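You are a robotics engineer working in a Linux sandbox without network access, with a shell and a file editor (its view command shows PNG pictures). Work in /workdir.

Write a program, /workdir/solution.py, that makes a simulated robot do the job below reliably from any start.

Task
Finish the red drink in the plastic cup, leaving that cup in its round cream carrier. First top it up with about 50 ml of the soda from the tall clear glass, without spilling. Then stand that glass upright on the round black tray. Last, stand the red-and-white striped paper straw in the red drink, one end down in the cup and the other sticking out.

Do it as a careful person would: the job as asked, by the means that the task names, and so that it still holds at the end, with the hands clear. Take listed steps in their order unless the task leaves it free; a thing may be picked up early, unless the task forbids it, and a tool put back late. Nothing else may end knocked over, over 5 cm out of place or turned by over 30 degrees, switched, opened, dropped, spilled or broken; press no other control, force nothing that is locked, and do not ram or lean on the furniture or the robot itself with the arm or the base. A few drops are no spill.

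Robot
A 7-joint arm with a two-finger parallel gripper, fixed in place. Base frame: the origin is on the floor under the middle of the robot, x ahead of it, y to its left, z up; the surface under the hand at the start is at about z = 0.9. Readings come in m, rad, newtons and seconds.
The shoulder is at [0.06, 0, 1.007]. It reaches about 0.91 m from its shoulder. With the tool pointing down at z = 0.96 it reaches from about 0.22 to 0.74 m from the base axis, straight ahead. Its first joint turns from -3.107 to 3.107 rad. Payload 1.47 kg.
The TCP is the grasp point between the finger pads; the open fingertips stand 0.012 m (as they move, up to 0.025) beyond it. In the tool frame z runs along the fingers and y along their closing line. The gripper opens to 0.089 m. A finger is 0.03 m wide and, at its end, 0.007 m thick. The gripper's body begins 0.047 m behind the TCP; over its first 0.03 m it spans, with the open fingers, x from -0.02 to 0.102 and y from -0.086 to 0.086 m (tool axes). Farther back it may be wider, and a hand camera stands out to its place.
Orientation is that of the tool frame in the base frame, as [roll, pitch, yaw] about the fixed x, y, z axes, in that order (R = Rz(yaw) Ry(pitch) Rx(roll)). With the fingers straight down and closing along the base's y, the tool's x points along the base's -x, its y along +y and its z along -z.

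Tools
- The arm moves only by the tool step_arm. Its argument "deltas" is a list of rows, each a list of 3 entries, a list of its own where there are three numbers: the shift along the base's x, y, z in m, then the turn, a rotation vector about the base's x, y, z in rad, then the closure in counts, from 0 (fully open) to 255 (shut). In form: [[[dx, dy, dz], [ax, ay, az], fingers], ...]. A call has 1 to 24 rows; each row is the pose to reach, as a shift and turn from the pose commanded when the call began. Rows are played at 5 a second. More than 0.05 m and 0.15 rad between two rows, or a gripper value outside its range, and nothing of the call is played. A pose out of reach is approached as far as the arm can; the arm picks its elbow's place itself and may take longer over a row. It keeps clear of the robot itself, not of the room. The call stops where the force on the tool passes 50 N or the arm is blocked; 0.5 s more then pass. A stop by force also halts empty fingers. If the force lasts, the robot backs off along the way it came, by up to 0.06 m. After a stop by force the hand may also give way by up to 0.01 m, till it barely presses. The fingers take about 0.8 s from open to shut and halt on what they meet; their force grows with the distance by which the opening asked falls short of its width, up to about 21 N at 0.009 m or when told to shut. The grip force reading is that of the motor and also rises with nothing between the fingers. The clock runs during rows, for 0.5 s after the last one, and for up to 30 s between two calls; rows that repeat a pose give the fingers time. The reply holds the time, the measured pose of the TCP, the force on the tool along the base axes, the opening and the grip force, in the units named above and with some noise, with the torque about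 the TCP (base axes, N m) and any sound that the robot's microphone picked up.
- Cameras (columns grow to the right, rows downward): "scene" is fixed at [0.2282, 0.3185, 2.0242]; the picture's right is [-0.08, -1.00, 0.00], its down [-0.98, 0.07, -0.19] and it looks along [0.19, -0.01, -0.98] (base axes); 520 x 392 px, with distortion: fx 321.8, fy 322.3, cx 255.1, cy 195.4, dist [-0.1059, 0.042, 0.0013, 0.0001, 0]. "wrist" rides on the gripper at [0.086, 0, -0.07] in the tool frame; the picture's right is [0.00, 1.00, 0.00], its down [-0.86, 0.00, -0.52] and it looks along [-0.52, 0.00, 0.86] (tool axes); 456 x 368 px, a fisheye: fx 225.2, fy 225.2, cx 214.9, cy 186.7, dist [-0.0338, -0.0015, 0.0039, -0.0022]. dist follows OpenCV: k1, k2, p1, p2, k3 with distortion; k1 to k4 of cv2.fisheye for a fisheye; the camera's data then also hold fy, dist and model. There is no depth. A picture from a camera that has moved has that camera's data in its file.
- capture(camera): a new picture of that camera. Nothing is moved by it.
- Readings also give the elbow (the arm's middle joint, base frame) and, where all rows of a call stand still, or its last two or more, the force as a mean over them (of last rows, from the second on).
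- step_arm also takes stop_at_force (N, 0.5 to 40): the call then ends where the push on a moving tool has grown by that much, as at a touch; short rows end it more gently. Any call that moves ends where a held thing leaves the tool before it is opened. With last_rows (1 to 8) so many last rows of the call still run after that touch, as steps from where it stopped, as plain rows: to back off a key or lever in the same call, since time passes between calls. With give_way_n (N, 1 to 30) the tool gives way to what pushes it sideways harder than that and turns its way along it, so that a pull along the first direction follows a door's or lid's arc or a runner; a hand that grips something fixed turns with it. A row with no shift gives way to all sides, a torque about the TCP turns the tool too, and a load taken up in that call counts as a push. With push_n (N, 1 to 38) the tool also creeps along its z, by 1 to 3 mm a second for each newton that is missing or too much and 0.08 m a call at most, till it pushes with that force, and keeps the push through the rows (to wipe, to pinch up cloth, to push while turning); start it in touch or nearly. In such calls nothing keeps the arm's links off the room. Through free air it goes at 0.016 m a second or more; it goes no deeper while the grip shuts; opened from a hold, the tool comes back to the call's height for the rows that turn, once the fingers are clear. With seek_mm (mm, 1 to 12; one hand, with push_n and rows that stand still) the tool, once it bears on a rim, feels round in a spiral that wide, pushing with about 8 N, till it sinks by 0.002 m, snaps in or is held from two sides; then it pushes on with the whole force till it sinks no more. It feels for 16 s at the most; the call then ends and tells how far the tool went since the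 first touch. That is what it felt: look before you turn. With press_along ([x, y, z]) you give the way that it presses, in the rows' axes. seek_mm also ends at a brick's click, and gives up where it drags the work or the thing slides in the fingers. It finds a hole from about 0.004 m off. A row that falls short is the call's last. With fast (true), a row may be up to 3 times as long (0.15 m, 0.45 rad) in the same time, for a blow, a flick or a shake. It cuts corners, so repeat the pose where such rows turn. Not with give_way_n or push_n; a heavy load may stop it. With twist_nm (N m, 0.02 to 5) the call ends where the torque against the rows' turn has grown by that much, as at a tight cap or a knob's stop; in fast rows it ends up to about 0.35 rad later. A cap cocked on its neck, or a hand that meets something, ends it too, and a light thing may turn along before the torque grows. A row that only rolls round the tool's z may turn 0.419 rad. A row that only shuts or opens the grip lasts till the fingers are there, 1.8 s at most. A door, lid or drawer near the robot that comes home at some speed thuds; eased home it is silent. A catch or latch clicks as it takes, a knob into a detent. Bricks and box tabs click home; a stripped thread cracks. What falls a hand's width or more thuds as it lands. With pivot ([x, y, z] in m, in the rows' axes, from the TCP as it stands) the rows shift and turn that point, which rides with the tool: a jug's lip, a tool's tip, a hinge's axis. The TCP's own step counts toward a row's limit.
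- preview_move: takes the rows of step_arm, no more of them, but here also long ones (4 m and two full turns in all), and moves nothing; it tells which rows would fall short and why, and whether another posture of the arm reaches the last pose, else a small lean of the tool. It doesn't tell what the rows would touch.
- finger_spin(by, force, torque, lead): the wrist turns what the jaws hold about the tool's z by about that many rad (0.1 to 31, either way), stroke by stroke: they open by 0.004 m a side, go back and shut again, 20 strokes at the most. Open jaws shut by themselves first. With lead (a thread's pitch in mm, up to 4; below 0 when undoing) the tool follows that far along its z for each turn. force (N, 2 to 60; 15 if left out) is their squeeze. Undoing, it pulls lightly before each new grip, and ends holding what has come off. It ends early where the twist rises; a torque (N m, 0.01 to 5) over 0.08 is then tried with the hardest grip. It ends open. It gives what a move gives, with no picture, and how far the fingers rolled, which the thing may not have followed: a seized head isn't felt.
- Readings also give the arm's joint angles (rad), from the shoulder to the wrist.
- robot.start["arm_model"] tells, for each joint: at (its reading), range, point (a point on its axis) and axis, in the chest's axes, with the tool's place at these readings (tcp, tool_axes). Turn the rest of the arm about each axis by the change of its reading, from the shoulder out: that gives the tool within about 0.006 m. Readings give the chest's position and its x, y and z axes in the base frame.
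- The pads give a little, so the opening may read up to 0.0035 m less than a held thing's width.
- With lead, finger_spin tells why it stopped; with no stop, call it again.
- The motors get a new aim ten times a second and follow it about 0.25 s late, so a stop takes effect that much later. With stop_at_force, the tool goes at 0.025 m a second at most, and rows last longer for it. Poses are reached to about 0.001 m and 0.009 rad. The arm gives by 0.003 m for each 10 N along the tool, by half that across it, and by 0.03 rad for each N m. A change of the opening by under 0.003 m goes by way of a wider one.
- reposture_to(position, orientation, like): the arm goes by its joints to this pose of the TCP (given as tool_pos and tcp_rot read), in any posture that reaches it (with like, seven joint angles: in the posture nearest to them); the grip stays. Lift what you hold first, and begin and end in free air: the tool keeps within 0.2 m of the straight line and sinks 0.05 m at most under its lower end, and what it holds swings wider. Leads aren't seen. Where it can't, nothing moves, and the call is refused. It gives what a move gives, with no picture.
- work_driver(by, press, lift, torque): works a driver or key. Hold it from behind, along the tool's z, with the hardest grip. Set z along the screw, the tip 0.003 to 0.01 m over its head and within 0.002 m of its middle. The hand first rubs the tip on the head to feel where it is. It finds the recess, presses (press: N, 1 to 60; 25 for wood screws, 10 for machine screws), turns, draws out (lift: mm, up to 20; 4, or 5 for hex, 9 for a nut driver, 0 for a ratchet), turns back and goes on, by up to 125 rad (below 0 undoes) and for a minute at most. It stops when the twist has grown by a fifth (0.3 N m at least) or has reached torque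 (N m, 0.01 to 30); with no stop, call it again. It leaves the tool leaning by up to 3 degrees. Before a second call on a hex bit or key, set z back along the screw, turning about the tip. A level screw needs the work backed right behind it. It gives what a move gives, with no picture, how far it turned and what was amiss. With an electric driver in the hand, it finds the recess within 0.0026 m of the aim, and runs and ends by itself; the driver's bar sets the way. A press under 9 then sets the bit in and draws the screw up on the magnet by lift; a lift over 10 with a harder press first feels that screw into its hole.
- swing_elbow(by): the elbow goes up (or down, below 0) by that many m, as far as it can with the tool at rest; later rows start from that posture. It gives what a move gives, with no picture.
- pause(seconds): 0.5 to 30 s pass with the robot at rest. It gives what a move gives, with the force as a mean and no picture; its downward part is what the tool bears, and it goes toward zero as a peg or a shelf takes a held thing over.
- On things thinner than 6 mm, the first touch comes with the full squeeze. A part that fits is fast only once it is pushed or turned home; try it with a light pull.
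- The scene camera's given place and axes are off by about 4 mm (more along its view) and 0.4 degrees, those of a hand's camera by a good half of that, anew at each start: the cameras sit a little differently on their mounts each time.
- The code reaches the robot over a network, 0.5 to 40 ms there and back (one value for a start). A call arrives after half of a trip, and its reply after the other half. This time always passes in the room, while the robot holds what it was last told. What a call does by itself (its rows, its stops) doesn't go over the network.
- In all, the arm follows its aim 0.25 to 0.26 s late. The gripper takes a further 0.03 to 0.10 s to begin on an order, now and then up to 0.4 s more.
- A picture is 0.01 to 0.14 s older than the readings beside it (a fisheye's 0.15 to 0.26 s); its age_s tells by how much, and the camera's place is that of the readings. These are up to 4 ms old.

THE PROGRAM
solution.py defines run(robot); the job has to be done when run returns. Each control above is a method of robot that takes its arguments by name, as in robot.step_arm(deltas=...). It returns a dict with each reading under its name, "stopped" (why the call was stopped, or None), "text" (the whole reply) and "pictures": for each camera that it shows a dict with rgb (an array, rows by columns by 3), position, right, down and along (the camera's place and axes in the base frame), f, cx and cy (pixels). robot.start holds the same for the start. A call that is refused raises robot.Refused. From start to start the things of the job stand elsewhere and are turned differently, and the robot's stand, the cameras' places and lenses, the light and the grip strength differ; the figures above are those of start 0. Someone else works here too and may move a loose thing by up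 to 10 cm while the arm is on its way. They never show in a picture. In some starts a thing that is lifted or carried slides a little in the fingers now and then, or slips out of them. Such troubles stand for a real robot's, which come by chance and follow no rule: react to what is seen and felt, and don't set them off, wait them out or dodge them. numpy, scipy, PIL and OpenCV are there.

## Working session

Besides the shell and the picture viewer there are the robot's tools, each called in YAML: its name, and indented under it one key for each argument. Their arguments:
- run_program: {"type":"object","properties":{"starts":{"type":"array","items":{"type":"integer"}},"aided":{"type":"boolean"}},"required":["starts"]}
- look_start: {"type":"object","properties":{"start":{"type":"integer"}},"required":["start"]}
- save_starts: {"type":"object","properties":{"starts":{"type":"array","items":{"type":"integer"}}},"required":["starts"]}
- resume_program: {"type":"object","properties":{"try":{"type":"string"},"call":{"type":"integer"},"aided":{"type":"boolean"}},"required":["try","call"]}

Start 0 reads:
time: 0.0
tool_pos: [0.2941, 0.1273, 1.2962]
tcp_rot: [3.141, 0.0, -3.142]
ft_force: [0.2, 0.5, 1.1]
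moment: [-0.05, 0.03, 0.03]
grip_width: 0.0887
gripper_force: 0.0
joint angles: [1.161, -0.433, -0.36, 1.4, -0.176, 2.143, -2.407]
elbow: [0.048, -0.0801, 1.2947]
chest position: [0.0002, 0.0001, 1.007]
chest axes: [[1.0, 0.0004, 0.0], [-0.0004, 1.0, 0.0], [0.0, 0.0, 1.0]]
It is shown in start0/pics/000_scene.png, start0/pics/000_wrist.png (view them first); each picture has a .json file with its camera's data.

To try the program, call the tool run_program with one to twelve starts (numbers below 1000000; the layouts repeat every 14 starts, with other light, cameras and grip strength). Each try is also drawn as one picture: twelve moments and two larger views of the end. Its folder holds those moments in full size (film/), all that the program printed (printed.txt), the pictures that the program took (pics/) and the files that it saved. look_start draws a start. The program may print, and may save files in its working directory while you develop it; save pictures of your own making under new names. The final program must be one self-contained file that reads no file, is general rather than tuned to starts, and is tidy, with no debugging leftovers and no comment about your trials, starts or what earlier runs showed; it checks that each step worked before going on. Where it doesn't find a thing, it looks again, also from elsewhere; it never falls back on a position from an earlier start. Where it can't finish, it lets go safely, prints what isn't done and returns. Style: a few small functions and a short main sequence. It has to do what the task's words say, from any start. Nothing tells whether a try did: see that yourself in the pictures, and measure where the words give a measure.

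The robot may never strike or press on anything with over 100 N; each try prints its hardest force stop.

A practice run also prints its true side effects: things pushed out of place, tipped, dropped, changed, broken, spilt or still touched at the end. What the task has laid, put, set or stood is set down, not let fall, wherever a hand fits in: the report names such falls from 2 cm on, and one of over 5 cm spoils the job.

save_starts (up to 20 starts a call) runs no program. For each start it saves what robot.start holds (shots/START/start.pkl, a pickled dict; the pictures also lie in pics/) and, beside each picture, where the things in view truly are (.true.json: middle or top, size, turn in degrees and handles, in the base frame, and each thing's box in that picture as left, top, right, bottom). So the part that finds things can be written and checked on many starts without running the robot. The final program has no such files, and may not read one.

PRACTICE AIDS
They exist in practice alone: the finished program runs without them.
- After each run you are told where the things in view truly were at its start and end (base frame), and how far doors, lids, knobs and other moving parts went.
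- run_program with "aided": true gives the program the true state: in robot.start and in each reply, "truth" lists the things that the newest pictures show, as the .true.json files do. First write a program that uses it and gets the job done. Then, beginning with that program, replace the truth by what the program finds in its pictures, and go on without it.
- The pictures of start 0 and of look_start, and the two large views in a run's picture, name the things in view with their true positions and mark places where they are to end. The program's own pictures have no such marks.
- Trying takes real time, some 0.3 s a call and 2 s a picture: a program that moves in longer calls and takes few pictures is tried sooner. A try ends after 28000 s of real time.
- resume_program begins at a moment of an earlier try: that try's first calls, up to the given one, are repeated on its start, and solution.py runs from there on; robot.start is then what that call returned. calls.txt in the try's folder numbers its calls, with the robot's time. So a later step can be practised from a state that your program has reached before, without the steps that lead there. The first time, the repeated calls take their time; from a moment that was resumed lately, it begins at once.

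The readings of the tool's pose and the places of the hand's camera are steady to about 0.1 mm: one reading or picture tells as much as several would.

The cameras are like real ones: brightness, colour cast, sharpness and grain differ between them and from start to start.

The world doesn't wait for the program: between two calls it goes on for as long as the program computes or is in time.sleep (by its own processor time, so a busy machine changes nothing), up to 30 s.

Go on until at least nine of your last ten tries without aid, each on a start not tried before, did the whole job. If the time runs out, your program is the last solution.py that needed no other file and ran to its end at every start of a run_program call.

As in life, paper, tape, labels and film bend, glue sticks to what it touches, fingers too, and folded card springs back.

```bash
cd /workdir; ls -laR . | head -50; cat start0/pics/*.json; nproc; free -g; python3 -V; pip list 2>/dev/null
```

```text
.:
total 16
drwxr-xr-x  4 agent agent 4096 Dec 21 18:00 .
drwxr-xr-x 22 root  root  4096 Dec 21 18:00 ..
drwxr-xr-x  2 agent agent 4096 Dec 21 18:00 pics
drwxr-xr-x  3 agent agent 4096 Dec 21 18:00 start0

./pics:
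total 8
drwxr-xr-x 2 agent agent 4096 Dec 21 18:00 .
drwxr-xr-x 4 agent agent 4096 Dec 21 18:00 ..

./start0:
total 12
drwxr-xr-x 3 agent agent 4096 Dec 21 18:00 .
drwxr-xr-x 4 agent agent 4096 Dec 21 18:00 ..
drwxr-xr-x 2 agent agent 4096 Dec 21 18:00 pics

./start0/pics:
total 480
drwxr-xr-x 2 agent agent   4096 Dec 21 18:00 .
drwxr-xr-x 3 agent agent   4096 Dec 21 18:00 ..
-rw-r--r-- 1 agent agent    275 Jan  1  1970 000_scene.json
-rw-r--r-- 1 agent agent 254801 Jan  1  1970 000_scene.png
-rw-r--r-- 1 agent agent    269 Jan  1  1970 000_wrist.json
-rw-r--r-- 1 agent agent 213190 Jan  1  1970 000_wrist.png
{"position": [0.2282, 0.3185, 2.0242], "right": [-0.0754, -0.9972, 0.0], "down": [-0.9792, 0.0741, -0.1888], "along": [0.1882, -0.0142, -0.982], "f": 321.8, "cx": 255.1, "cy": 195.4, "fy": 322.3, "dist": [-0.1059, 0.042, 0.0013, 0.0001, 0], "model": "radial", "age_s": 0.088}{"position": [0.2091, 0.128, 1.366], "right": [0.0003, 1.0, 0.0002], "down": [0.8562, -0.0004, 0.5166], "along": [0.5166, -0.0, -0.8562], "f": 225.2, "cx": 214.9, "cy": 186.7, "fy": 225.2, "dist": [-0.0338, -0.0015, 0.0039, -0.0022], "model": "fisheye", "age_s": 0.237}2
               total        used        free      shared  buff/cache   available
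Mem:               3           0           3           0           0           3
Swap:              0           0           0
Python 3.13.15
```

View /workdir/start0/pics/000_scene.png

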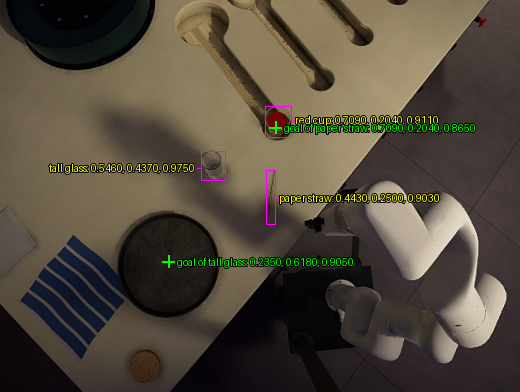

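View /workdir/start0/pics/000_wrist.png

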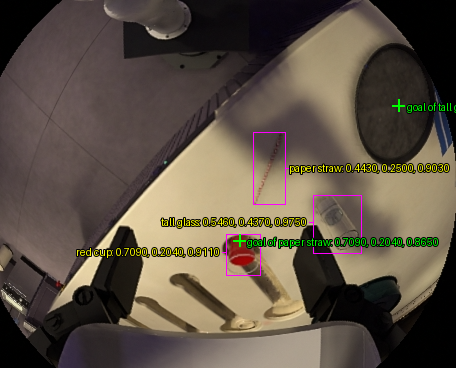

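save_starts:
  starts: [0,1,2,3,4,5,6,7,8,9,10,11,12,13]

```text
shots/0: start.pkl, pics/000_scene.true.json, pics/000_wrist.true.json
shots/1: start.pkl, pics/000_scene.true.json, pics/000_wrist.true.json
shots/2: start.pkl, pics/000_scene.true.json, pics/000_wrist.true.json
shots/3: start.pkl, pics/000_scene.true.json, pics/000_wrist.true.json
shots/4: start.pkl, pics/000_scene.true.json, pics/000_wrist.true.json
shots/5: start.pkl, pics/000_scene.true.json, pics/000_wrist.true.json
shots/6: start.pkl, pics/000_scene.true.json, pics/000_wrist.true.json
shots/7: start.pkl, pics/000_scene.true.json, pics/000_wrist.true.json
shots/8: start.pkl, pics/000_scene.true.json, pics/000_wrist.true.json
shots/9: start.pkl, pics/000_scene.true.json, pics/000_wrist.true.json
shots/10: start.pkl, pics/000_scene.true.json, pics/000_wrist.true.json
shots/11: start.pkl, pics/000_scene.true.json, pics/000_wrist.true.json
shots/12: start.pkl, pics/000_scene.true.json, pics/000_wrist.true.json
shots/13: start.pkl, pics/000_scene.true.json, pics/000_wrist.true.json
```

```bash
cd /workdir; ls -R shots | head -40; cat shots/0/pics/*.true.json; python3 -c "
import pickle
d=pickle.load(open('shots/0/start.pkl','rb'))
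for k,v in d.items():
    if k=='pictures':
        for c,p in v.items(): print(c,{a:(b if a!='rgb' else b.shape) for a,b in p.items()})
    else: print(k,v)
"; python3 -c "import cv2,scipy,numpy,PIL;print(cv2.__version__,scipy.__version__,numpy.__version__,PIL.__version__)"
```

```text
shots:
0
1
10
11
12
13
2
3
4
5
6
7
8
9

shots/0:
pics
start.pkl

shots/0/pics:
000_scene.json
000_scene.png
000_scene.true.json
000_wrist.json
000_wrist.png
000_wrist.true.json

shots/1:
pics
start.pkl

shots/1/pics:
000_scene.json
000_scene.png
000_scene.true.json
000_wrist.json
000_wrist.png
000_wrist.true.json

{"time_s": 0.0, "things": [{"name": "tall glass", "centre": [0.546, 0.437, 0.975], "size": [0.064, 0.062, 0.15], "yaw": -32.0, "tilt": 0, "foot_top_z": [0.9, 1.05], "box": [201, 151, 225, 180]}, {"name": "red cup", "centre": [0.709, 0.204, 0.911], "size": [0.088, 0.085, 0.106], "yaw": -44.0, "tilt": 0, "foot_top_z": [0.858, 0.964], "box": [265, 106, 291, 137]}, {"name": "tray", "top": [0.235, 0.618, 0.905], "size": [0.243, 0.243], "yaw": 147.0}, {"name": "paper straw", "centre": [0.443, 0.25, 0.903], "size": [0.197, 0.006, 0.006], "yaw": 166.0, "tilt": 0, "foot_top_z": [0.9, 0.906], "box": [266, 170, 275, 224]}]}{"time_s": 0.0, "things": [{"name": "tall glass", "centre": [0.546, 0.437, 0.975], "size": [0.064, 0.062, 0.15], "yaw": -32.0, "tilt": 0, "foot_top_z": [0.9, 1.05], "box": [313, 195, 361, 253]}, {"name": "red cup", "centre": [0.709, 0.204, 0.911], "size": [0.088, 0.085, 0.106], "yaw": -44.0, "tilt": 0, "foot_top_z": [0.858, 0.964], "box": [226, 234, 260, 275]}, {"name": "tray", "top": [0.235, 0.618, 0.905], "size": [0.243, 0.243], "yaw": 147.0}, {"name": "paper straw", "centre": [0.443, 0.25, 0.903], "size": [0.197, 0.006, 0.006], "yaw": 166.0, "tilt": 0, "foot_top_z":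 [0.9, 0.906], "box": [253, 132, 285, 204]}]}stopped None
text time: 0.0
tool_pos: [0.2941, 0.1273, 1.2962]
tcp_rot: [3.141, 0.0, -3.142]
ft_force: [0.2, 0.5, 1.1]
moment: [-0.05, 0.03, 0.03]
grip_width: 0.0887
gripper_force: 0.0
joint angles: [1.161, -0.433, -0.36, 1.4, -0.176, 2.143, -2.407]
elbow: [0.048, -0.0801, 1.2947]
chest position: [0.0002, 0.0001, 1.007]
chest axes: [[1.0, 0.0004, 0.0], [-0.0004, 1.0, 0.0], [0.0, 0.0, 1.0]]
time 0.0
tool_pos [0.2941, 0.1273, 1.2962]
tcp_rot [3.141, 0.0, -3.142]
ft_force [0.2, 0.5, 1.1]
moment [-0.05, 0.03, 0.03]
grip_width 0.0887
gripper_force 0.0
joint angles [1.161, -0.433, -0.36, 1.4, -0.176, 2.143, -2.407]
elbow [0.048, -0.0801, 1.2947]
chest position [0.0002, 0.0001, 1.007]
chest axes [[1.0, 0.0004, 0.0], [-0.0004, 1.0, 0.0], [0.0, 0.0, 1.0]]
scene {'position': array([0.2282, 0.3185, 2.0242]), 'right': array([-0.0754, -0.9972,  0.    ]), 'down': array([-0.9792,  0.0741, -0.1888]), 'along': array([ 0.1882, -0.0142, -0.982 ]), 'f': 321.8, 'cx': 255.1, 'cy': 195.4, 'fy': 322.3, 'dist': array([-1.059e-01,  4.200e-02,  1.300e-03,  1.000e-04,  0.000e+00]), 'model': 'radial', 'age_s': 0.088, 'rgb': (392, 520, 3)}
wrist {'position': array([0.2091, 0.128 , 1.366 ]), 'right': array([3.e-04, 1.e+00, 2.e-04]), 'down': array([ 8.562e-01, -4.000e-04,  5.166e-01]), 'along': array([ 0.5166, -0.    , -0.8562]), 'f': 225.2, 'cx': 214.9, 'cy': 186.7, 'fy': 225.2, 'dist': array([-0.0338, -0.0015,  0.0039, -0.0022]), 'model': 'fisheye', 'age_s': 0.237, 'rgb': (368, 456, 3)}
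arm_model {'at': [1.15995, -0.43284, -0.35901, 1.40028, -0.1761, 2.14257, -2.40629], 'range': [[-3.05433, 3.05433], [-2.02458, 2.05949], [-3.05433, 3.05433], [-0.05236, 3.15905], [-3.05433, 3.05433], [-1.65806, 3.10669], [-3.05433, 3.05433]], 'point': [[0.06, 0.0, 0.0], [0.06, 0.0, 0.0], [0.0109, -0.1127, 0.266], [0.0456, -0.0791, 0.2866], [0.2377, 0.0764, 0.5361], [0.2377, 0.0764, 0.5361], [0.294, 0.1274, 0.4391]], 'axis': [[0.0, 0.0, 1.0], [-0.9168, 0.3994, 0.0], [-0.1675, -0.3846, 0.9078], [-0.731, 0.6663, 0.1474], [0.6235, 0.5644, 0.5411], [-0.6711, 0.7414, 0.0], [-0.0001, 0.0, -1.0]], 'slides': [False, False, False, False, False, False, False], 'tcp': [0.294, 0.1274, 0.2893], 'tool_axes': [[-1.0, -0.0004, 0.0001], [-0.0004, 1.0, 0.0], [-0.0001, 0.0, -1.0]]}
4.12.0 1.16.1 2.3.5 12.3.0
```

```bash
cd /workdir; python3 -c "
import json,pickle,numpy as np
for s in range(14):
    d=pickle.load(open(f'shots/{s}/start.pkl','rb'))
    print(s,d['tool_pos'],d['tcp_rot'],d['joint angles'],d['chest position'],d['pictures']['scene']['position'],d['pictures']['scene']['along'],d['pictures']['scene']['f'],d['pictures']['scene']['rgb'].shape,d['pictures']['wrist']['rgb'].shape)
    for t in json.load(open(f'shots/{s}/pics/000_scene.true.json'))['things']:
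        print('    ',{k:v for k,v in t.items()})
import cv2
for cam in ['scene','wrist']:
  for g in range(0,14,6):
    ims=[cv2.imread(f'shots/{s}/pics/000_{cam}.png') for s in range(g,min(14,g+6))]
    ims=[cv2.resize(i,(600,450)) for i in ims]
    while len(ims)<6: ims.append(ims[0]*0)
    cv2.imwrite(f'pics/m_{cam}_{g}.png',np.vstack([np.hstack(ims[:3]),np.hstack(ims[3:])]))
"
```

```text
0 [0.2941, 0.1273, 1.2962] [3.141, 0.0, -3.142] [1.161, -0.433, -0.36, 1.4, -0.176, 2.143, -2.407] [0.0002, 0.0001, 1.007] [0.2282 0.3185 2.0242] [ 0.1882 -0.0142 -0.982 ] 321.8 (392, 520, 3) (368, 456, 3)
     {'name': 'tall glass', 'centre': [0.546, 0.437, 0.975], 'size': [0.064, 0.062, 0.15], 'yaw': -32.0, 'tilt': 0, 'foot_top_z': [0.9, 1.05], 'box': [201, 151, 225, 180]}
     {'name': 'red cup', 'centre': [0.709, 0.204, 0.911], 'size': [0.088, 0.085, 0.106], 'yaw': -44.0, 'tilt': 0, 'foot_top_z': [0.858, 0.964], 'box': [265, 106, 291, 137]}
     {'name': 'tray', 'top': [0.235, 0.618, 0.905], 'size': [0.243, 0.243], 'yaw': 147.0}
     {'name': 'paper straw', 'centre': [0.443, 0.25, 0.903], 'size': [0.197, 0.006, 0.006], 'yaw': 166.0, 'tilt': 0, 'foot_top_z': [0.9, 0.906], 'box': [266, 170, 275, 224]}
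1 [0.1624, 0.3565, 1.2439] [3.142, 0.0, 3.141] [1.279, -0.187, 0.01, 1.421, 0.002, 1.908, -1.854] [0.0, -0.0, 1.0071] [0.5737 0.105  1.9423] [-0.203   0.1963 -0.9593] 375.0 (392, 520, 3) (368, 456, 3)
     {'name': 'tall glass', 'centre': [0.585, 0.463, 0.975], 'size': [0.064, 0.062, 0.15], 'yaw': -157.0, 'tilt': 0, 'foot_top_z': [0.9, 1.05], 'box': [336, 190, 373, 226]}
     {'name': 'red cup', 'centre': [0.709, 0.204, 0.911], 'size': [0.088, 0.085, 0.106], 'yaw': -44.0, 'tilt': 0, 'foot_top_z': [0.858, 0.964], 'box': [301, 296, 338, 333]}
     {'name': 'tray', 'top': [0.355, 0.666, 0.904], 'size': [0.243, 0.243], 'yaw': -47.0}
     {'name': 'paper straw', 'centre': [0.241, 0.356, 0.903], 'size': [0.197, 0.006, 0.006], 'yaw': -27.0, 'tilt': 0, 'foot_top_z': [0.9, 0.906], 'box': [227, 130, 247, 189]}
2 [0.368, -0.0351, 1.2395] [-3.142, 0.0, -3.14] [-1.695, -0.789, 0.693, 1.559, 0.576, 2.159, 2.32] [-0.0, -0.0001, 1.0069] [0.191  0.37   2.0077] [ 0.2361 -0.041  -0.9709] 336.2 (392, 520, 3) (368, 456, 3)
     {'name': 'tall glass', 'centre': [0.419, 0.393, 0.975], 'size': [0.064, 0.062, 0.15], 'yaw': 8.0, 'tilt': 0, 'foot_top_z': [0.9, 1.05], 'box': [224, 188, 246, 218]}
     {'name': 'red cup', 'centre': [0.674, 0.168, 0.911], 'size': [0.088, 0.085, 0.106], 'yaw': -44.0, 'tilt': 0, 'foot_top_z': [0.858, 0.964], 'box': [278, 109, 305, 142]}
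     {'name': 'tray', 'top': [0.268, 0.659, 0.905], 'size': [0.243, 0.243], 'yaw': 32.0}
     {'name': 'paper straw', 'centre': [0.253, 0.344, 0.903], 'size': [0.197, 0.006, 0.006], 'yaw': -46.0, 'tilt': 0, 'foot_top_z': [0.9, 0.906], 'box': [241, 231, 279, 283]}
3 [0.2425, 0.2988, 1.2681] [3.141, 0.0, -3.141] [1.019, -0.201, 0.002, 1.351, 0.0, 1.991, -2.119] [-0.0, 0.0001, 1.007] [0.7868 0.2879 1.9602] [-0.3655 -0.0186 -0.9306] 367.4 (392, 520, 3) (368, 456, 3)
     {'name': 'tall glass', 'centre': [0.711, 0.459, 0.975], 'size': [0.064, 0.062, 0.15], 'yaw': -79.0, 'tilt': 0, 'foot_top_z': [0.9, 1.05], 'box': [308, 294, 342, 322]}
     {'name': 'red cup', 'centre': [0.709, 0.133, 0.911], 'size': [0.088, 0.085, 0.106], 'yaw': -44.0, 'tilt': 0, 'foot_top_z': [0.858, 0.964], 'box': [182, 285, 217, 321]}
     {'name': 'tray', 'top': [0.255, 0.582, 0.905], 'size': [0.243, 0.243], 'yaw': 37.0}
     {'name': 'paper straw', 'centre': [0.502, 0.248, 0.903], 'size': [0.197, 0.006, 0.006], 'yaw': 128.0, 'tilt': 23, 'foot_top_z': [0.899, 0.907], 'box': [220, 217, 275, 255]}
4 [0.397, 0.1849, 1.2203] [-3.141, 0.0, 3.142] [1.129, -0.22, -0.504, 1.497, -0.11, 1.836, -2.534] [0.0004, 0.0002, 1.0072] [ 0.3072 -0.4507  2.3273] [ 0.0879  0.2764 -0.957 ] 477.4 (392, 520, 3) (368, 456, 3)
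     {'name': 'tall glass', 'centre': [0.45, -0.096, 0.975], 'size': [0.064, 0.062, 0.15], 'yaw': 94.0, 'tilt': 0, 'foot_top_z': [0.9, 1.05], 'box': [254, 183, 277, 218]}
     {'name': 'red cup', 'centre': [0.545, -0.408, 0.911], 'size': [0.088, 0.085, 0.106], 'yaw': -89.0, 'tilt': 0, 'foot_top_z': [0.858, 0.964], 'box': [315, 278, 348, 311]}
     {'name': 'tray', 'top': [0.502, 0.219, 0.904], 'size': [0.243, 0.243], 'yaw': -83.0}
     {'name': 'paper straw', 'centre': [0.325, -0.093, 0.903], 'size': [0.197, 0.006, 0.006], 'yaw': -128.0, 'tilt': 0, 'foot_top_z': [0.9, 0.906], 'box': [213, 190, 238, 250]}
     {'name': 'round tray', 'centre': [0.502, 0.219, 0.912], 'size': [0.35, 0.35, 0.024], 'yaw': -83.0, 'tilt': 0, 'foot_top_z': [0.9, 0.925], 'box': [196, 65, 303, 163]}
5 [0.3473, -0.1804, 1.2328] [-3.141, 0.0, -3.142] [-0.639, -0.312, 0.056, 1.574, 0.017, 1.878, 2.56] [0.0001, -0.0, 1.007] [0.3511 0.2109 2.0227] [ 0.0106 -0.2918 -0.9564] 309.4 (392, 520, 3) (368, 456, 3)
     {'name': 'tall glass', 'centre': [0.525, -0.122, 0.975], 'size': [0.064, 0.062, 0.15], 'yaw': 9.0, 'tilt': 0, 'foot_top_z': [0.9, 1.05], 'box': [200, 175, 223, 204]}
     {'name': 'red cup', 'centre': [0.545, -0.408, 0.911], 'size': [0.088, 0.085, 0.106], 'yaw': -89.0, 'tilt': 0, 'foot_top_z': [0.858, 0.964], 'box': [202, 111, 226, 140]}
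     {'name': 'tray', 'top': [0.379, 0.229, 0.904], 'size': [0.243, 0.243], 'yaw': -93.0}
     {'name': 'paper straw', 'centre': [0.311, -0.178, 0.903], 'size': [0.197, 0.006, 0.006], 'yaw': 46.0, 'tilt': 0, 'foot_top_z': [0.9, 0.906], 'box': [252, 167, 290, 202]}
6 [0.209, 0.2429, 1.284] [-3.142, 0.002, -3.14] [0.991, -0.365, 0.017, 1.438, 0.007, 2.066, -2.131] [0.0001, 0.0001, 1.007] [0.743  0.2389 1.9042] [-0.3102 -0.0382 -0.9499] 341.4 (392, 520, 3) (368, 456, 3)
     {'name': 'tall glass', 'centre': [0.729, 0.415, 0.975], 'size': [0.064, 0.062, 0.15], 'yaw': 23.0, 'tilt': 0, 'foot_top_z': [0.9, 1.05], 'box': [310, 295, 345, 323]}
     {'name': 'red cup', 'centre': [0.744, 0.098, 0.911], 'size': [0.088, 0.085, 0.106], 'yaw': -44.0, 'tilt': 0, 'foot_top_z': [0.858, 0.964], 'box': [186, 282, 221, 318]}
     {'name': 'tray', 'top': [0.447, 0.498, 0.904], 'size': [0.243, 0.243], 'yaw': -44.0}
     {'name': 'paper straw', 'centre': [0.345, 0.129, 0.903], 'size': [0.197, 0.006, 0.006], 'yaw': 125.0, 'tilt': 0, 'foot_top_z': [0.9, 0.906], 'box': [209, 156, 266, 185]}
7 [0.3694, -0.1293, 1.2533] [3.141, 0.0, 3.142] [-2.035, -0.695, 0.791, 1.424, 0.579, 2.161, 2.117] [0.0001, 0.0, 1.007] [0.4032 0.0837 2.0159] [ 0.0473  0.1835 -0.9819] 397.6 (392, 520, 3) (368, 456, 3)
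     {'name': 'tall glass', 'centre': [0.595, 0.217, 0.975], 'size': [0.064, 0.062, 0.15], 'yaw': 1.0, 'tilt': 0, 'foot_top_z': [0.9, 1.05], 'box': [298, 190, 329, 222]}
     {'name': 'red cup', 'centre': [0.744, 0.098, 0.911], 'size': [0.088, 0.085, 0.106], 'yaw': -44.0, 'tilt': 0, 'foot_top_z': [0.858, 0.964], 'box': [356, 220, 394, 254]}
     {'name': 'tray', 'top': [0.295, 0.575, 0.905], 'size': [0.243, 0.243], 'yaw': 49.0}
     {'name': 'paper straw', 'centre': [0.41, 0.243, 0.903], 'size': [0.197, 0.006, 0.006], 'yaw': -29.0, 'tilt': 0, 'foot_top_z': [0.9, 0.906], 'box': [209, 209, 277, 229]}
8 [0.4244, 0.0057, 1.2039] [3.141, 0.002, 3.142] [1.45, -0.621, -0.853, 1.606, -0.489, 1.93, -2.627] [0.0, 0.0, 1.0069] [0.3523 0.3567 2.0313] [ 0.0752 -0.0921 -0.9929] 311.0 (392, 520, 3) (368, 456, 3)
     {'name': 'tall glass', 'centre': [0.484, 0.383, 0.975], 'size': [0.064, 0.062, 0.15], 'yaw': 143.0, 'tilt': 0, 'foot_top_z': [0.9, 1.05], 'box': [209, 203, 232, 224]}
     {'name': 'red cup', 'centre': [0.709, 0.133, 0.911], 'size': [0.088, 0.085, 0.106], 'yaw': -44.0, 'tilt': 0, 'foot_top_z': [0.858, 0.964], 'box': [206, 109, 232, 138]}
     {'name': 'tray', 'top': [0.21, 0.561, 0.905], 'size': [0.243, 0.243], 'yaw': -136.0}
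     {'name': 'paper straw', 'centre': [0.358, 0.316, 0.903], 'size': [0.197, 0.006, 0.006], 'yaw': 14.0, 'tilt': 0, 'foot_top_z': [0.9, 0.906], 'box': [238, 211, 288, 236]}
9 [0.3162, -0.0529, 1.2582] [-3.141, 0.0, 3.142] [-1.6, -0.766, 0.553, 1.58, 0.466, 2.194, 2.244] [-0.0001, 0.0, 1.007] [0.3848 0.2938 2.0499] [-0.0135 -0.0807 -0.9966] 396.3 (392, 520, 3) (368, 456, 3)
     {'name': 'tall glass', 'centre': [0.462, 0.392, 0.975], 'size': [0.064, 0.062, 0.15], 'yaw': 141.0, 'tilt': 0, 'foot_top_z': [0.9, 1.05], 'box': [221, 256, 247, 285]}
     {'name': 'red cup', 'centre': [0.709, 0.133, 0.911], 'size': [0.088, 0.085, 0.106], 'yaw': -44.0, 'tilt': 0, 'foot_top_z': [0.858, 0.964], 'box': [118, 174, 154, 207]}
     {'name': 'tray', 'top': [0.113, 0.47, 0.904], 'size': [0.243, 0.243], 'yaw': -135.0}
     {'name': 'paper straw', 'centre': [0.332, 0.262, 0.903], 'size': [0.197, 0.006, 0.006], 'yaw': 67.0, 'tilt': 0, 'foot_top_z': [0.9, 0.906], 'box': [266, 181, 283, 249]}
10 [0.2413, -0.2111, 1.2908] [3.141, 0.0, 3.141] [-0.86, -0.365, 0.0, 1.412, 0.0, 2.094, 2.281] [0.0002, 0.0, 1.007] [0.565  0.0943 1.9944] [-0.1507 -0.179  -0.9722] 360.5 (392, 520, 3) (368, 456, 3)
     {'name': 'tall glass', 'centre': [0.411, -0.268, 0.975], 'size': [0.064, 0.062, 0.15], 'yaw': 163.0, 'tilt': 0, 'foot_top_z': [0.9, 1.05], 'box': [200, 131, 226, 168]}
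     {'name': 'red cup', 'centre': [0.545, -0.458, 0.911], 'size': [0.088, 0.085, 0.106], 'yaw': -89.0, 'tilt': 0, 'foot_top_z': [0.858, 0.964], 'box': [128, 122, 161, 156]}
     {'name': 'tray', 'top': [0.675, 0.162, 0.905], 'size': [0.243, 0.243], 'yaw': 160.0}
     {'name': 'paper straw', 'centre': [0.292, -0.11, 0.903], 'size': [0.197, 0.006, 0.006], 'yaw': 59.0, 'tilt': 0, 'foot_top_z': [0.9, 0.906], 'box': [272, 143, 285, 202]}
11 [0.3133, -0.0666, 1.281] [3.142, 0.0, 3.142] [-1.59, -0.668, 0.56, 1.466, 0.426, 2.22, 2.276] [-0.0001, 0.0001, 1.0069] [0.6911 0.431  1.9757] [-0.2804 -0.2011 -0.9386] 380.0 (392, 520, 3) (368, 456, 3)
     {'name': 'tall glass', 'centre': [0.666, 0.385, 0.975], 'size': [0.064, 0.062, 0.15], 'yaw': 16.0, 'tilt': 0, 'foot_top_z': [0.9, 1.05], 'box': [231, 300, 258, 329]}
     {'name': 'red cup', 'centre': [0.708, 0.134, 0.911], 'size': [0.088, 0.085, 0.106], 'yaw': 157.0, 'tilt': 0, 'foot_top_z': [0.858, 0.964], 'box': [143, 254, 179, 289]}
     {'name': 'tray', 'top': [0.136, 0.447, 0.904], 'size': [0.243, 0.243], 'yaw': 130.0}
     {'name': 'paper straw', 'centre': [0.327, 0.198, 0.903], 'size': [0.197, 0.006, 0.006], 'yaw': 95.0, 'tilt': 0, 'foot_top_z': [0.9, 0.906], 'box': [235, 169, 291, 202]}
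12 [0.3112, -0.0769, 1.3038] [-3.142, 0.0, -3.142] [-0.733, -0.394, 0.243, 1.367, 0.11, 2.155, 2.695] [0.0001, -0.0001, 1.007] [0.3497 0.4052 2.0476] [ 0.0537 -0.1017 -0.9934] 304.2 (392, 520, 3) (368, 456, 3)
     {'name': 'tall glass', 'centre': [0.428, 0.255, 0.975], 'size': [0.064, 0.062, 0.15], 'yaw': -88.0, 'tilt': 0, 'foot_top_z': [0.9, 1.05], 'box': [245, 167, 264, 192]}
     {'name': 'red cup', 'centre': [0.709, 0.133, 0.911], 'size': [0.088, 0.085, 0.106], 'yaw': -44.0, 'tilt': 0, 'foot_top_z': [0.858, 0.964], 'box': [191, 106, 216, 134]}
     {'name': 'tray', 'top': [0.259, 0.687, 0.905], 'size': [0.243, 0.243], 'yaw': 51.0}
     {'name': 'paper straw', 'centre': [0.461, 0.177, 0.903], 'size': [0.197, 0.006, 0.006], 'yaw': -132.0, 'tilt': 0, 'foot_top_z': [0.9, 0.906], 'box': [232, 152, 281, 171]}
13 [0.3135, 0.2571, 1.175] [-3.142, 0.0, 3.141] [0.787, -0.328, 0.003, 1.772, 0.002, 1.698, -2.351] [-0.0001, -0.0002, 1.007] [0.4619 0.5102 2.0106] [-0.0826 -0.3026 -0.9495] 405.7 (392, 520, 3) (368, 456, 3)
     {'name': 'tall glass', 'centre': [0.538, 0.387, 0.975], 'size': [0.064, 0.062, 0.15], 'yaw': -94.0, 'tilt': 0, 'foot_top_z': [0.9, 1.05], 'box': [195, 270, 227, 301]}
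     {'name': 'red cup', 'centre': [0.709, 0.133, 0.911], 'size': [0.088, 0.085, 0.106], 'yaw': -44.0, 'tilt': 0, 'foot_top_z': [0.858, 0.964], 'box': [113, 196, 150, 232]}
     {'name': 'tray', 'top': [0.146, 0.465, 0.904], 'size': [0.243, 0.243], 'yaw': 36.0}
     {'name': 'paper straw', 'centre': [0.389, 0.255, 0.903], 'size': [0.197, 0.006, 0.006], 'yaw': 56.0, 'tilt': 0, 'foot_top_z': [0.9, 0.906], 'box': [243, 197, 267, 262]}
     {'name': 'round tray', 'centre': [0.146, 0.465, 0.912], 'size': [0.35, 0.35, 0.024], 'yaw': 36.0, 'tilt': 0, 'foot_top_z': [0.9, 0.924], 'box': [298, 214, 428, 346]}
```

View /workdir/pics/m_scene_0.png

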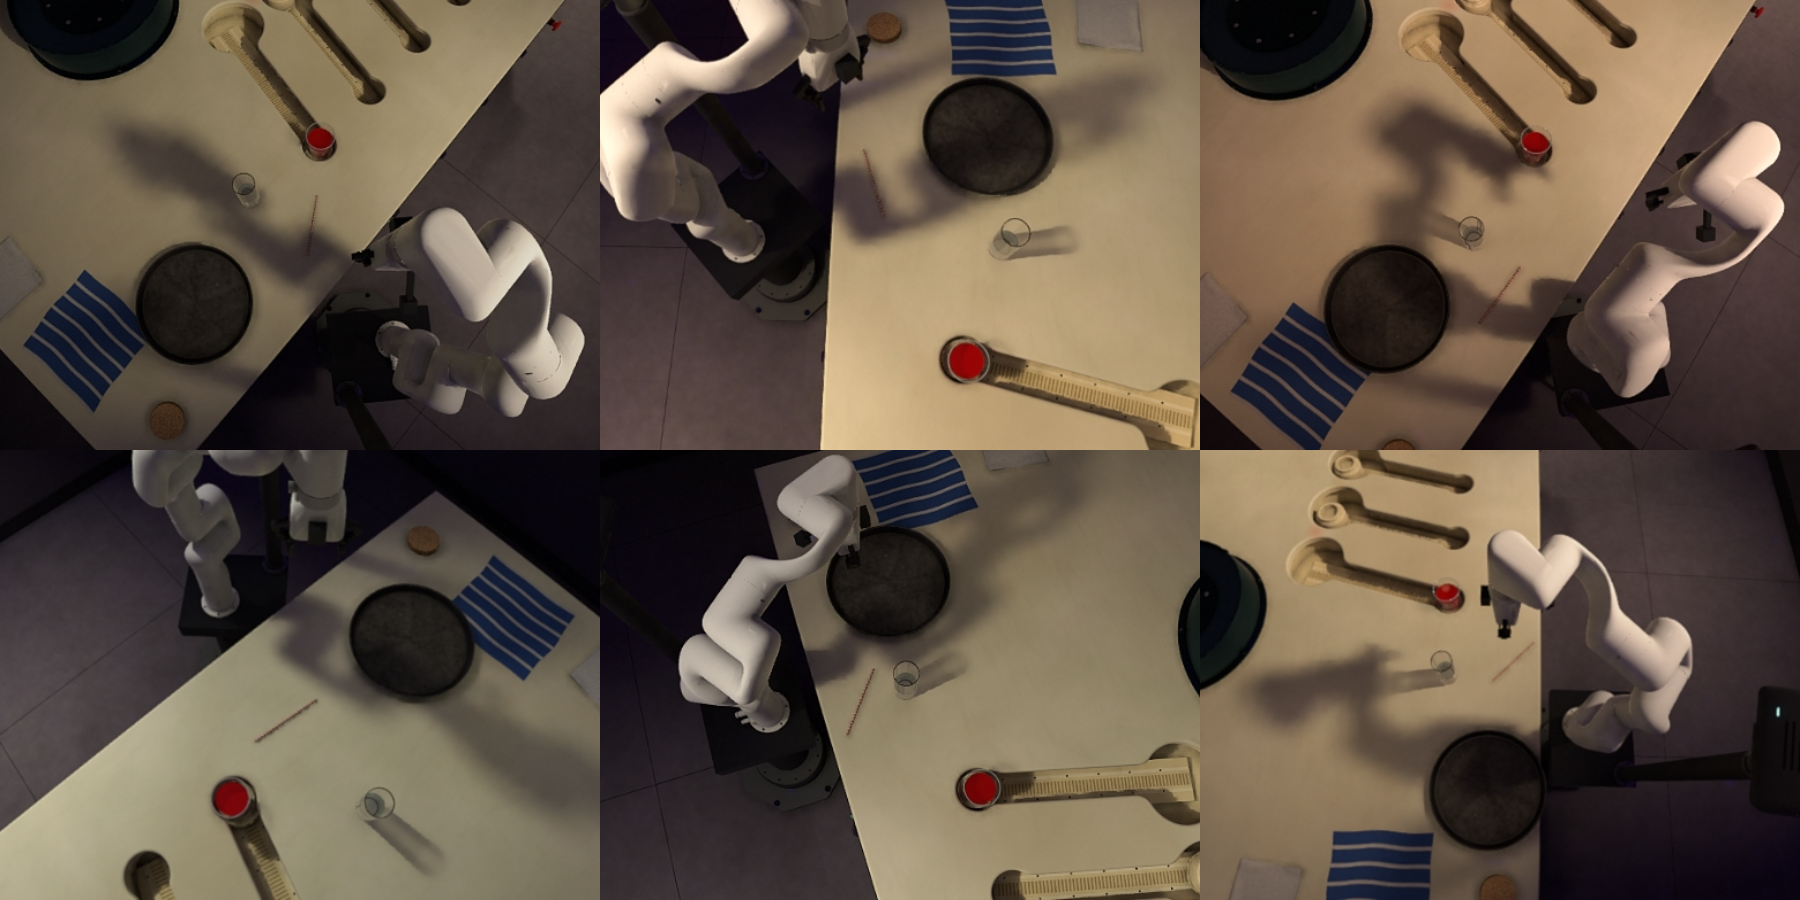

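View /workdir/pics/m_scene_6.png

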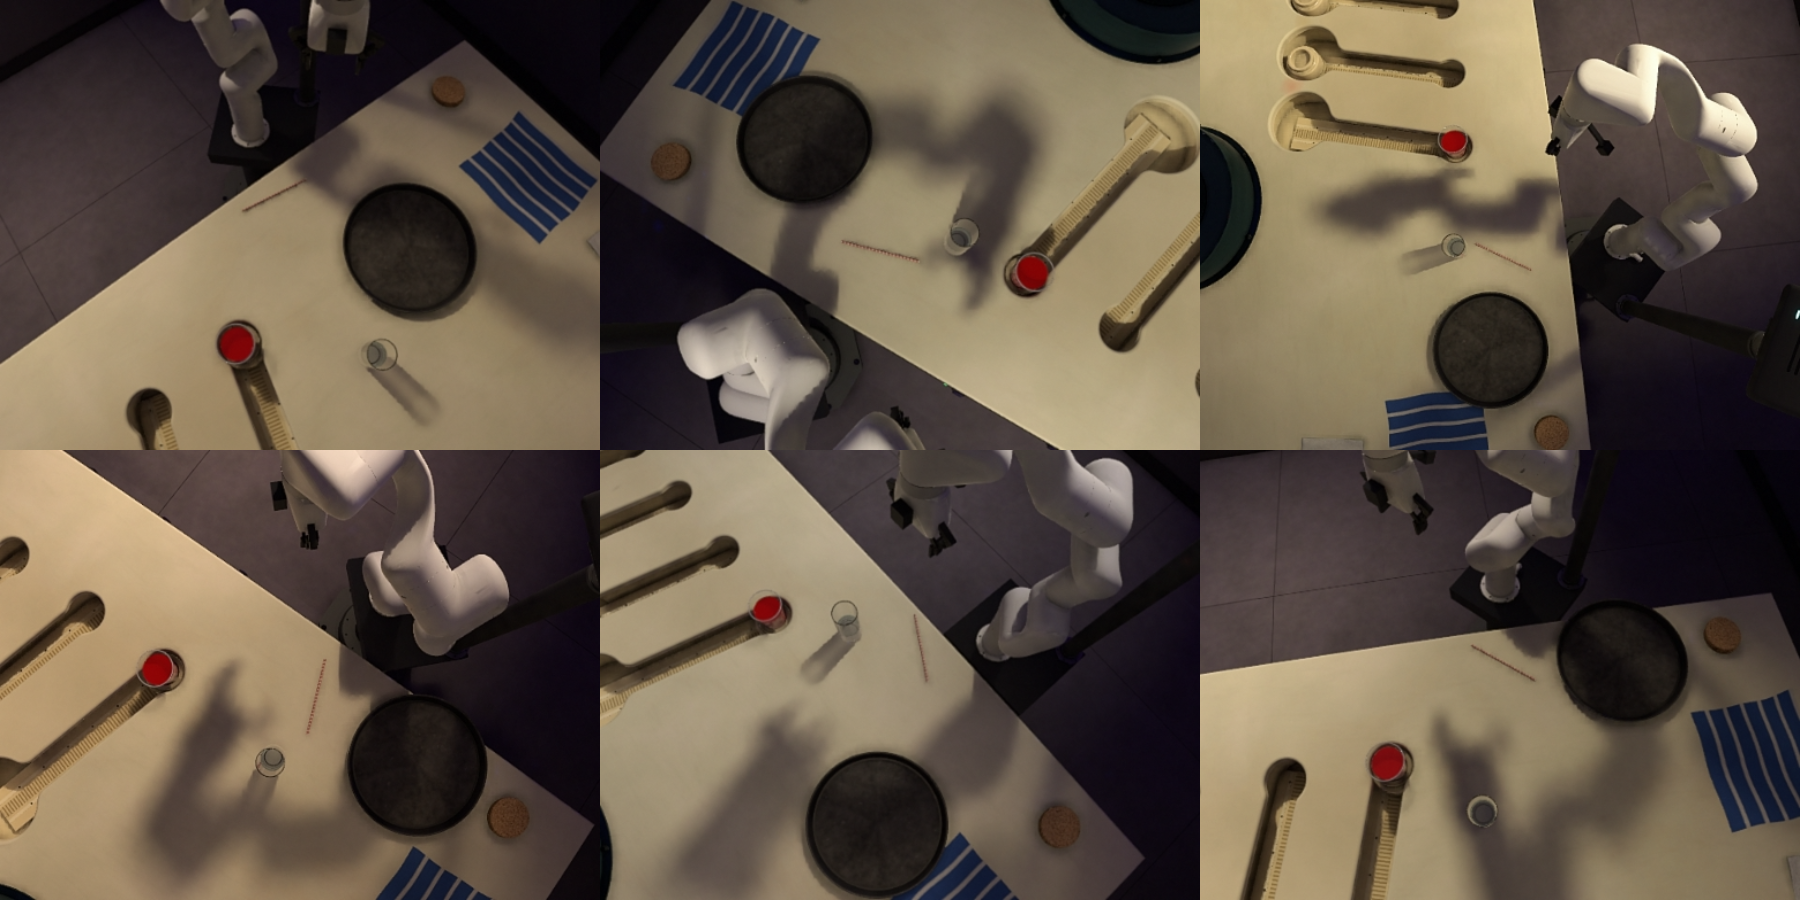

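```bash
cd /workdir; python3 -c "
import json,cv2,numpy as np
rows=[]
for name in ['tall glass','red cup','paper straw']:
  r=[]
  for s in range(14):
    im=cv2.imread(f'shots/{s}/pics/000_scene.png')
    t=[t for t in json.load(open(f'shots/{s}/pics/000_scene.true.json'))['things'] if t['name']==name][0]
    b=t['box'];cx=(b[0]+b[2])//2;cy=(b[1]+b[3])//2
    h=25 if name!='paper straw' else 40
    c=cv2.getRectSubPix(im,(2*h,2*h),(cx,cy))
    r.append(cv2.resize(c,(250,250),interpolation=cv2.INTER_CUBIC))
  rows+= [np.hstack(r[:7]),np.hstack(r[7:])]
cv2.imwrite('pics/crops.png',np.vstack(rows))
"
```

```text
(no output)
```

View /workdir/pics/crops.png

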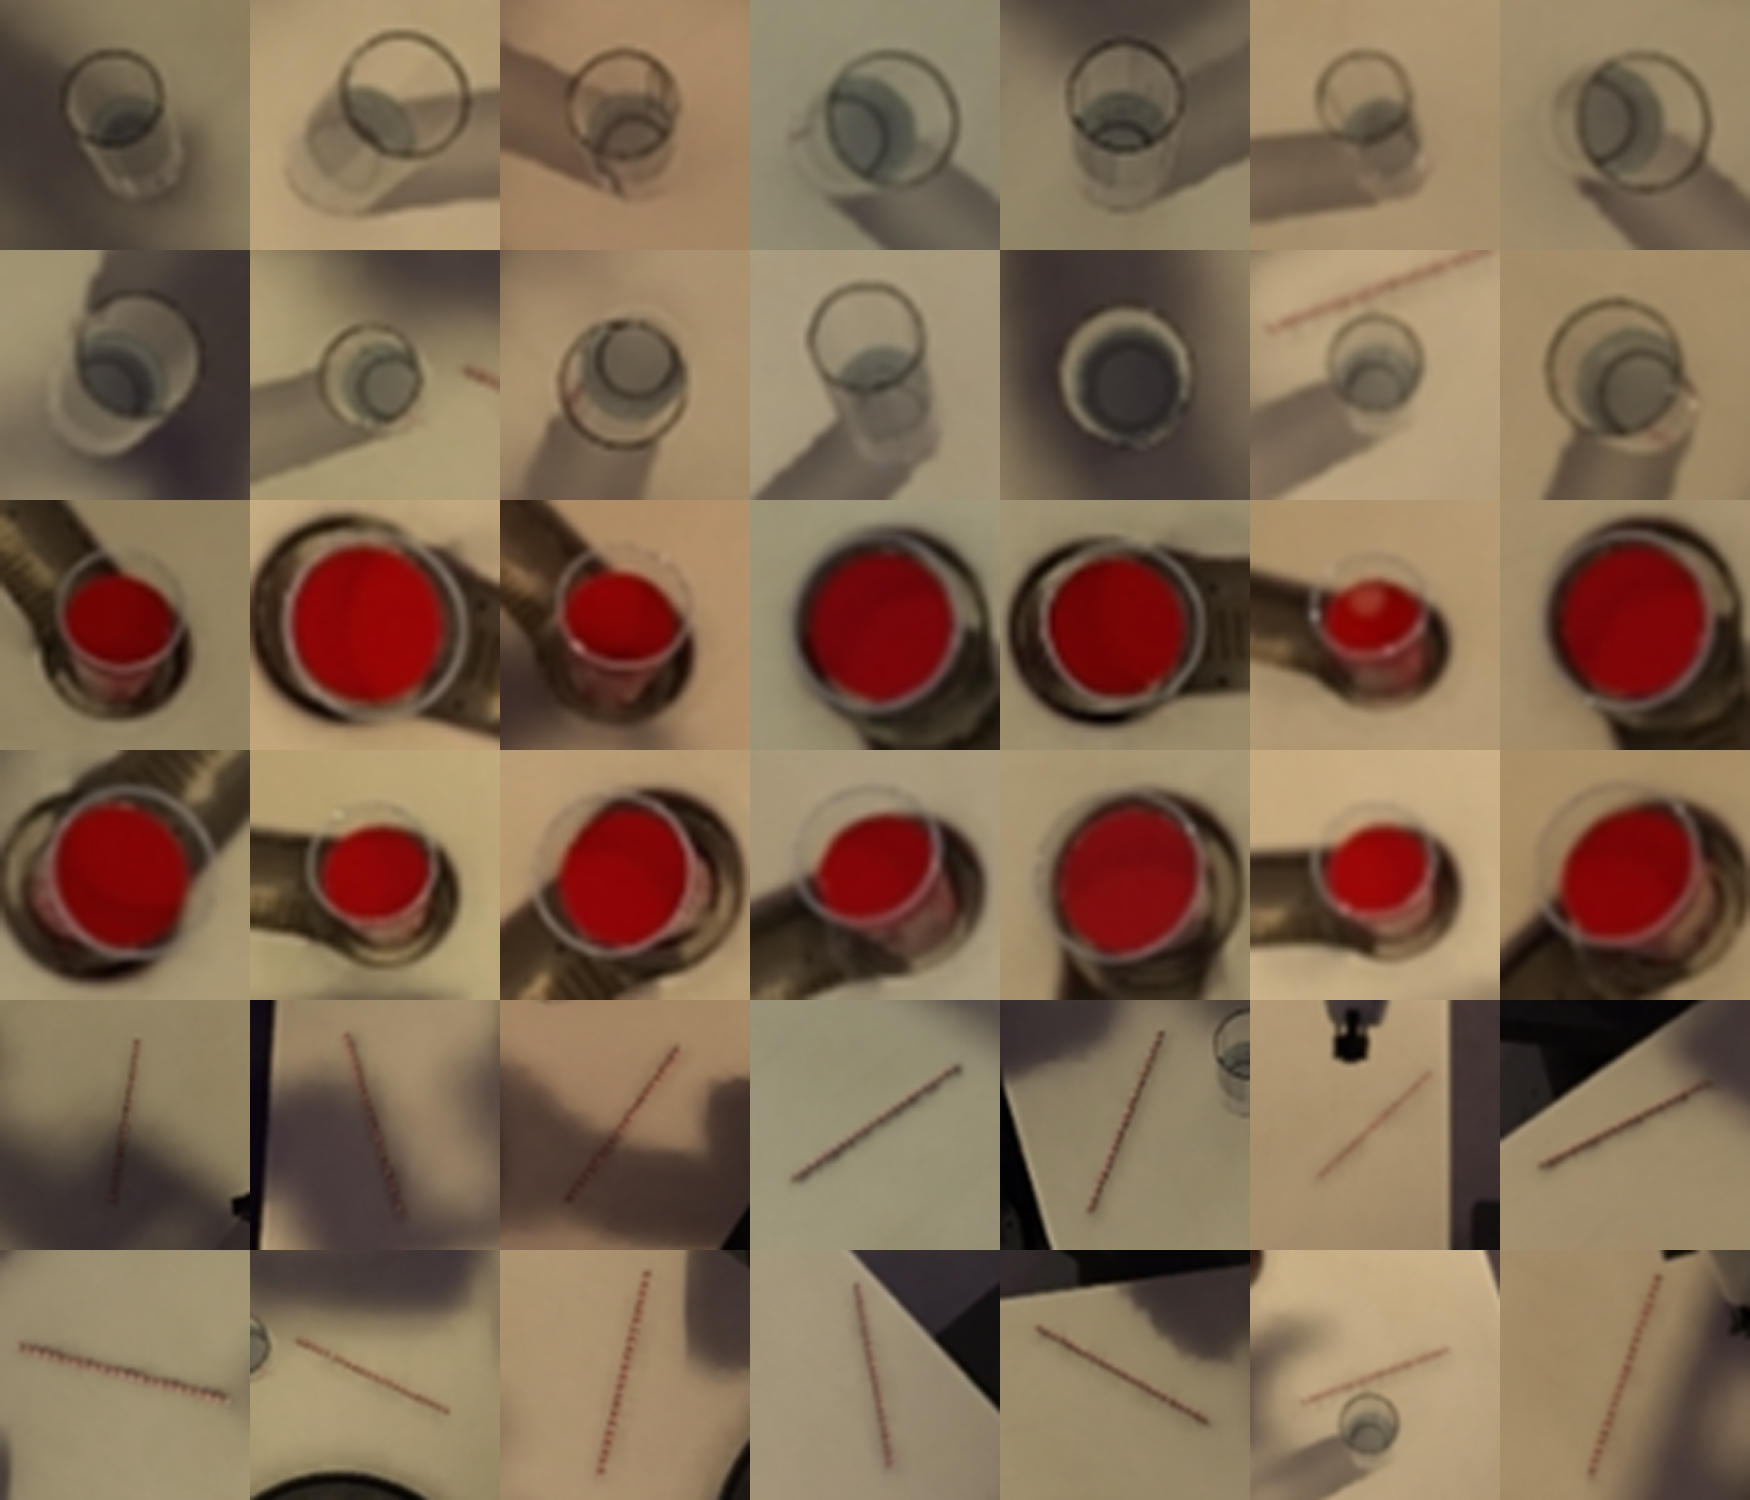

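View /workdir/pics/m_wrist_0.png

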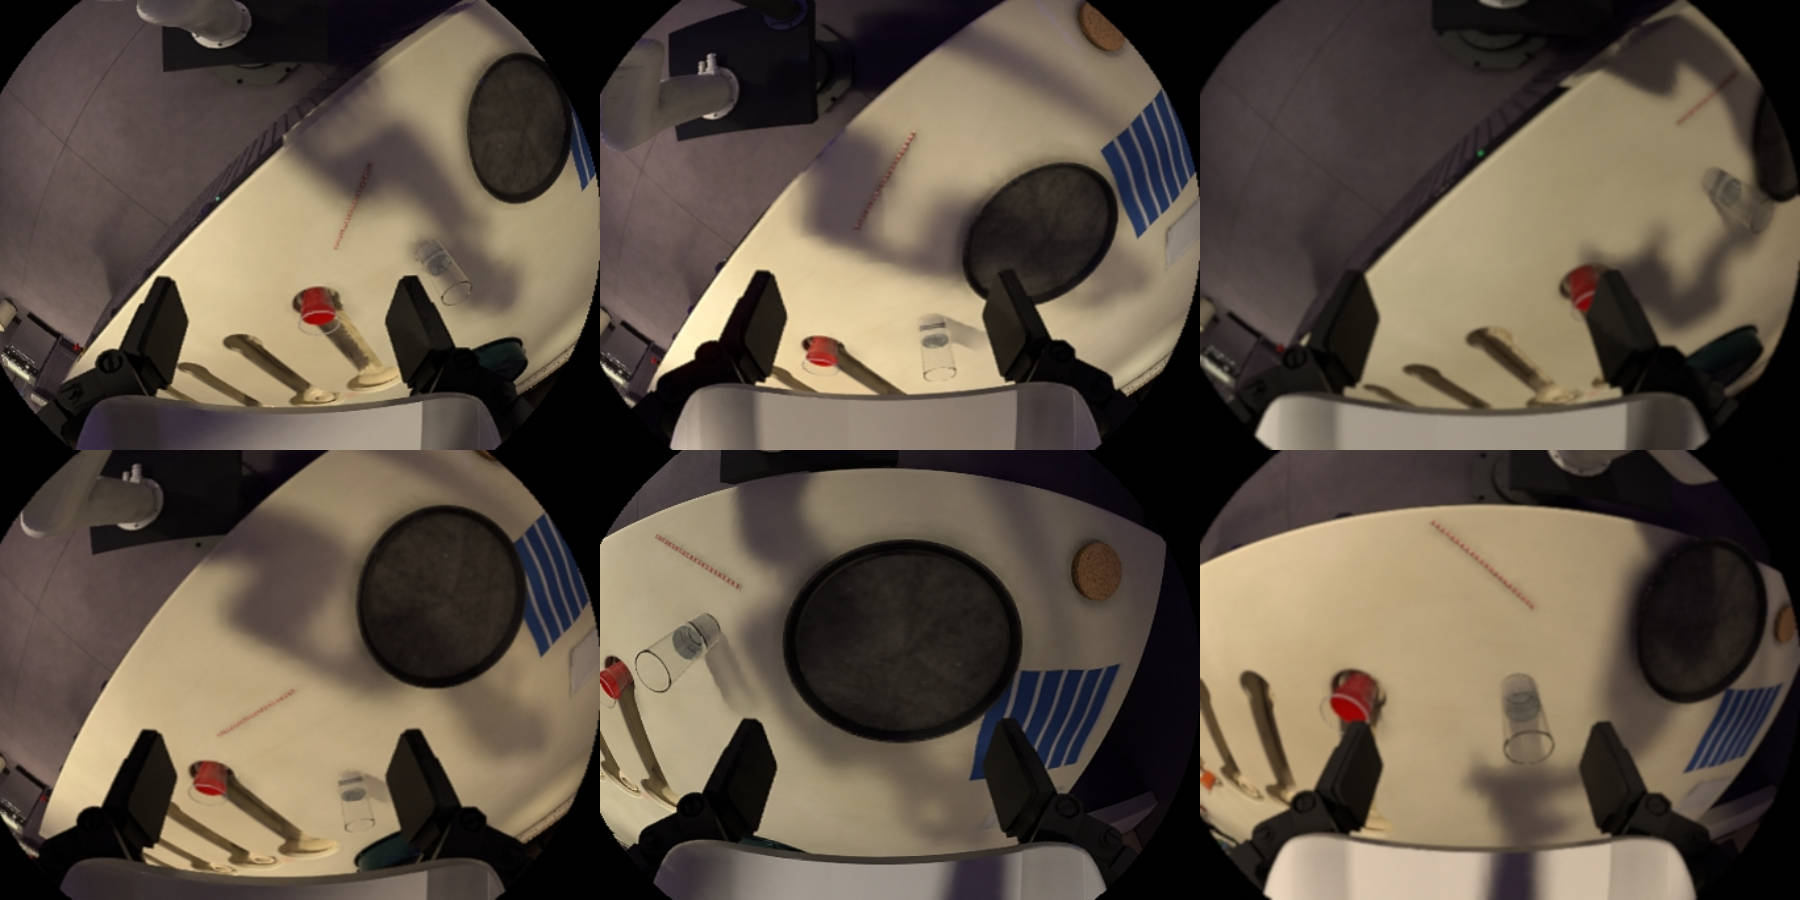

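```bash
cd /workdir; cat > solution.py <<'EOF'
import numpy as np, time
def run(robot):
    print(robot.start.get('truth'))
    print([a for a in dir(robot) if not a.startswith('_')])
    for s in (1,1,1,5,5,5,30,30,30,30):
        r=robot.pause(seconds=s)
        print(s,r['time'],r['ft_force'],r['moment'])
    print(r['text']); print(r.keys())
    r=robot.step_arm(deltas=[[[0,0,0],[0,0,0],0]]*24)
    print(r['text']); print(r.keys(), r['pictures'].keys())
    r=robot.step_arm(deltas=[[[0.01*i,0,0],[0,0,0],0] for i in range(1,6)])
    print(r['text']); print(r.keys(), r['pictures'].keys())
    r=robot.preview_move(deltas=[[[0.2,0,-0.1],[0,0,0],0],[[0.8,0,-0.1],[0,0,1.0],0]])
    print(r)
    r=robot.capture(camera='wrist')
    print(r['text']); print(r.keys(), r['pictures'].keys())
EOF
```

```text
(no output)
```

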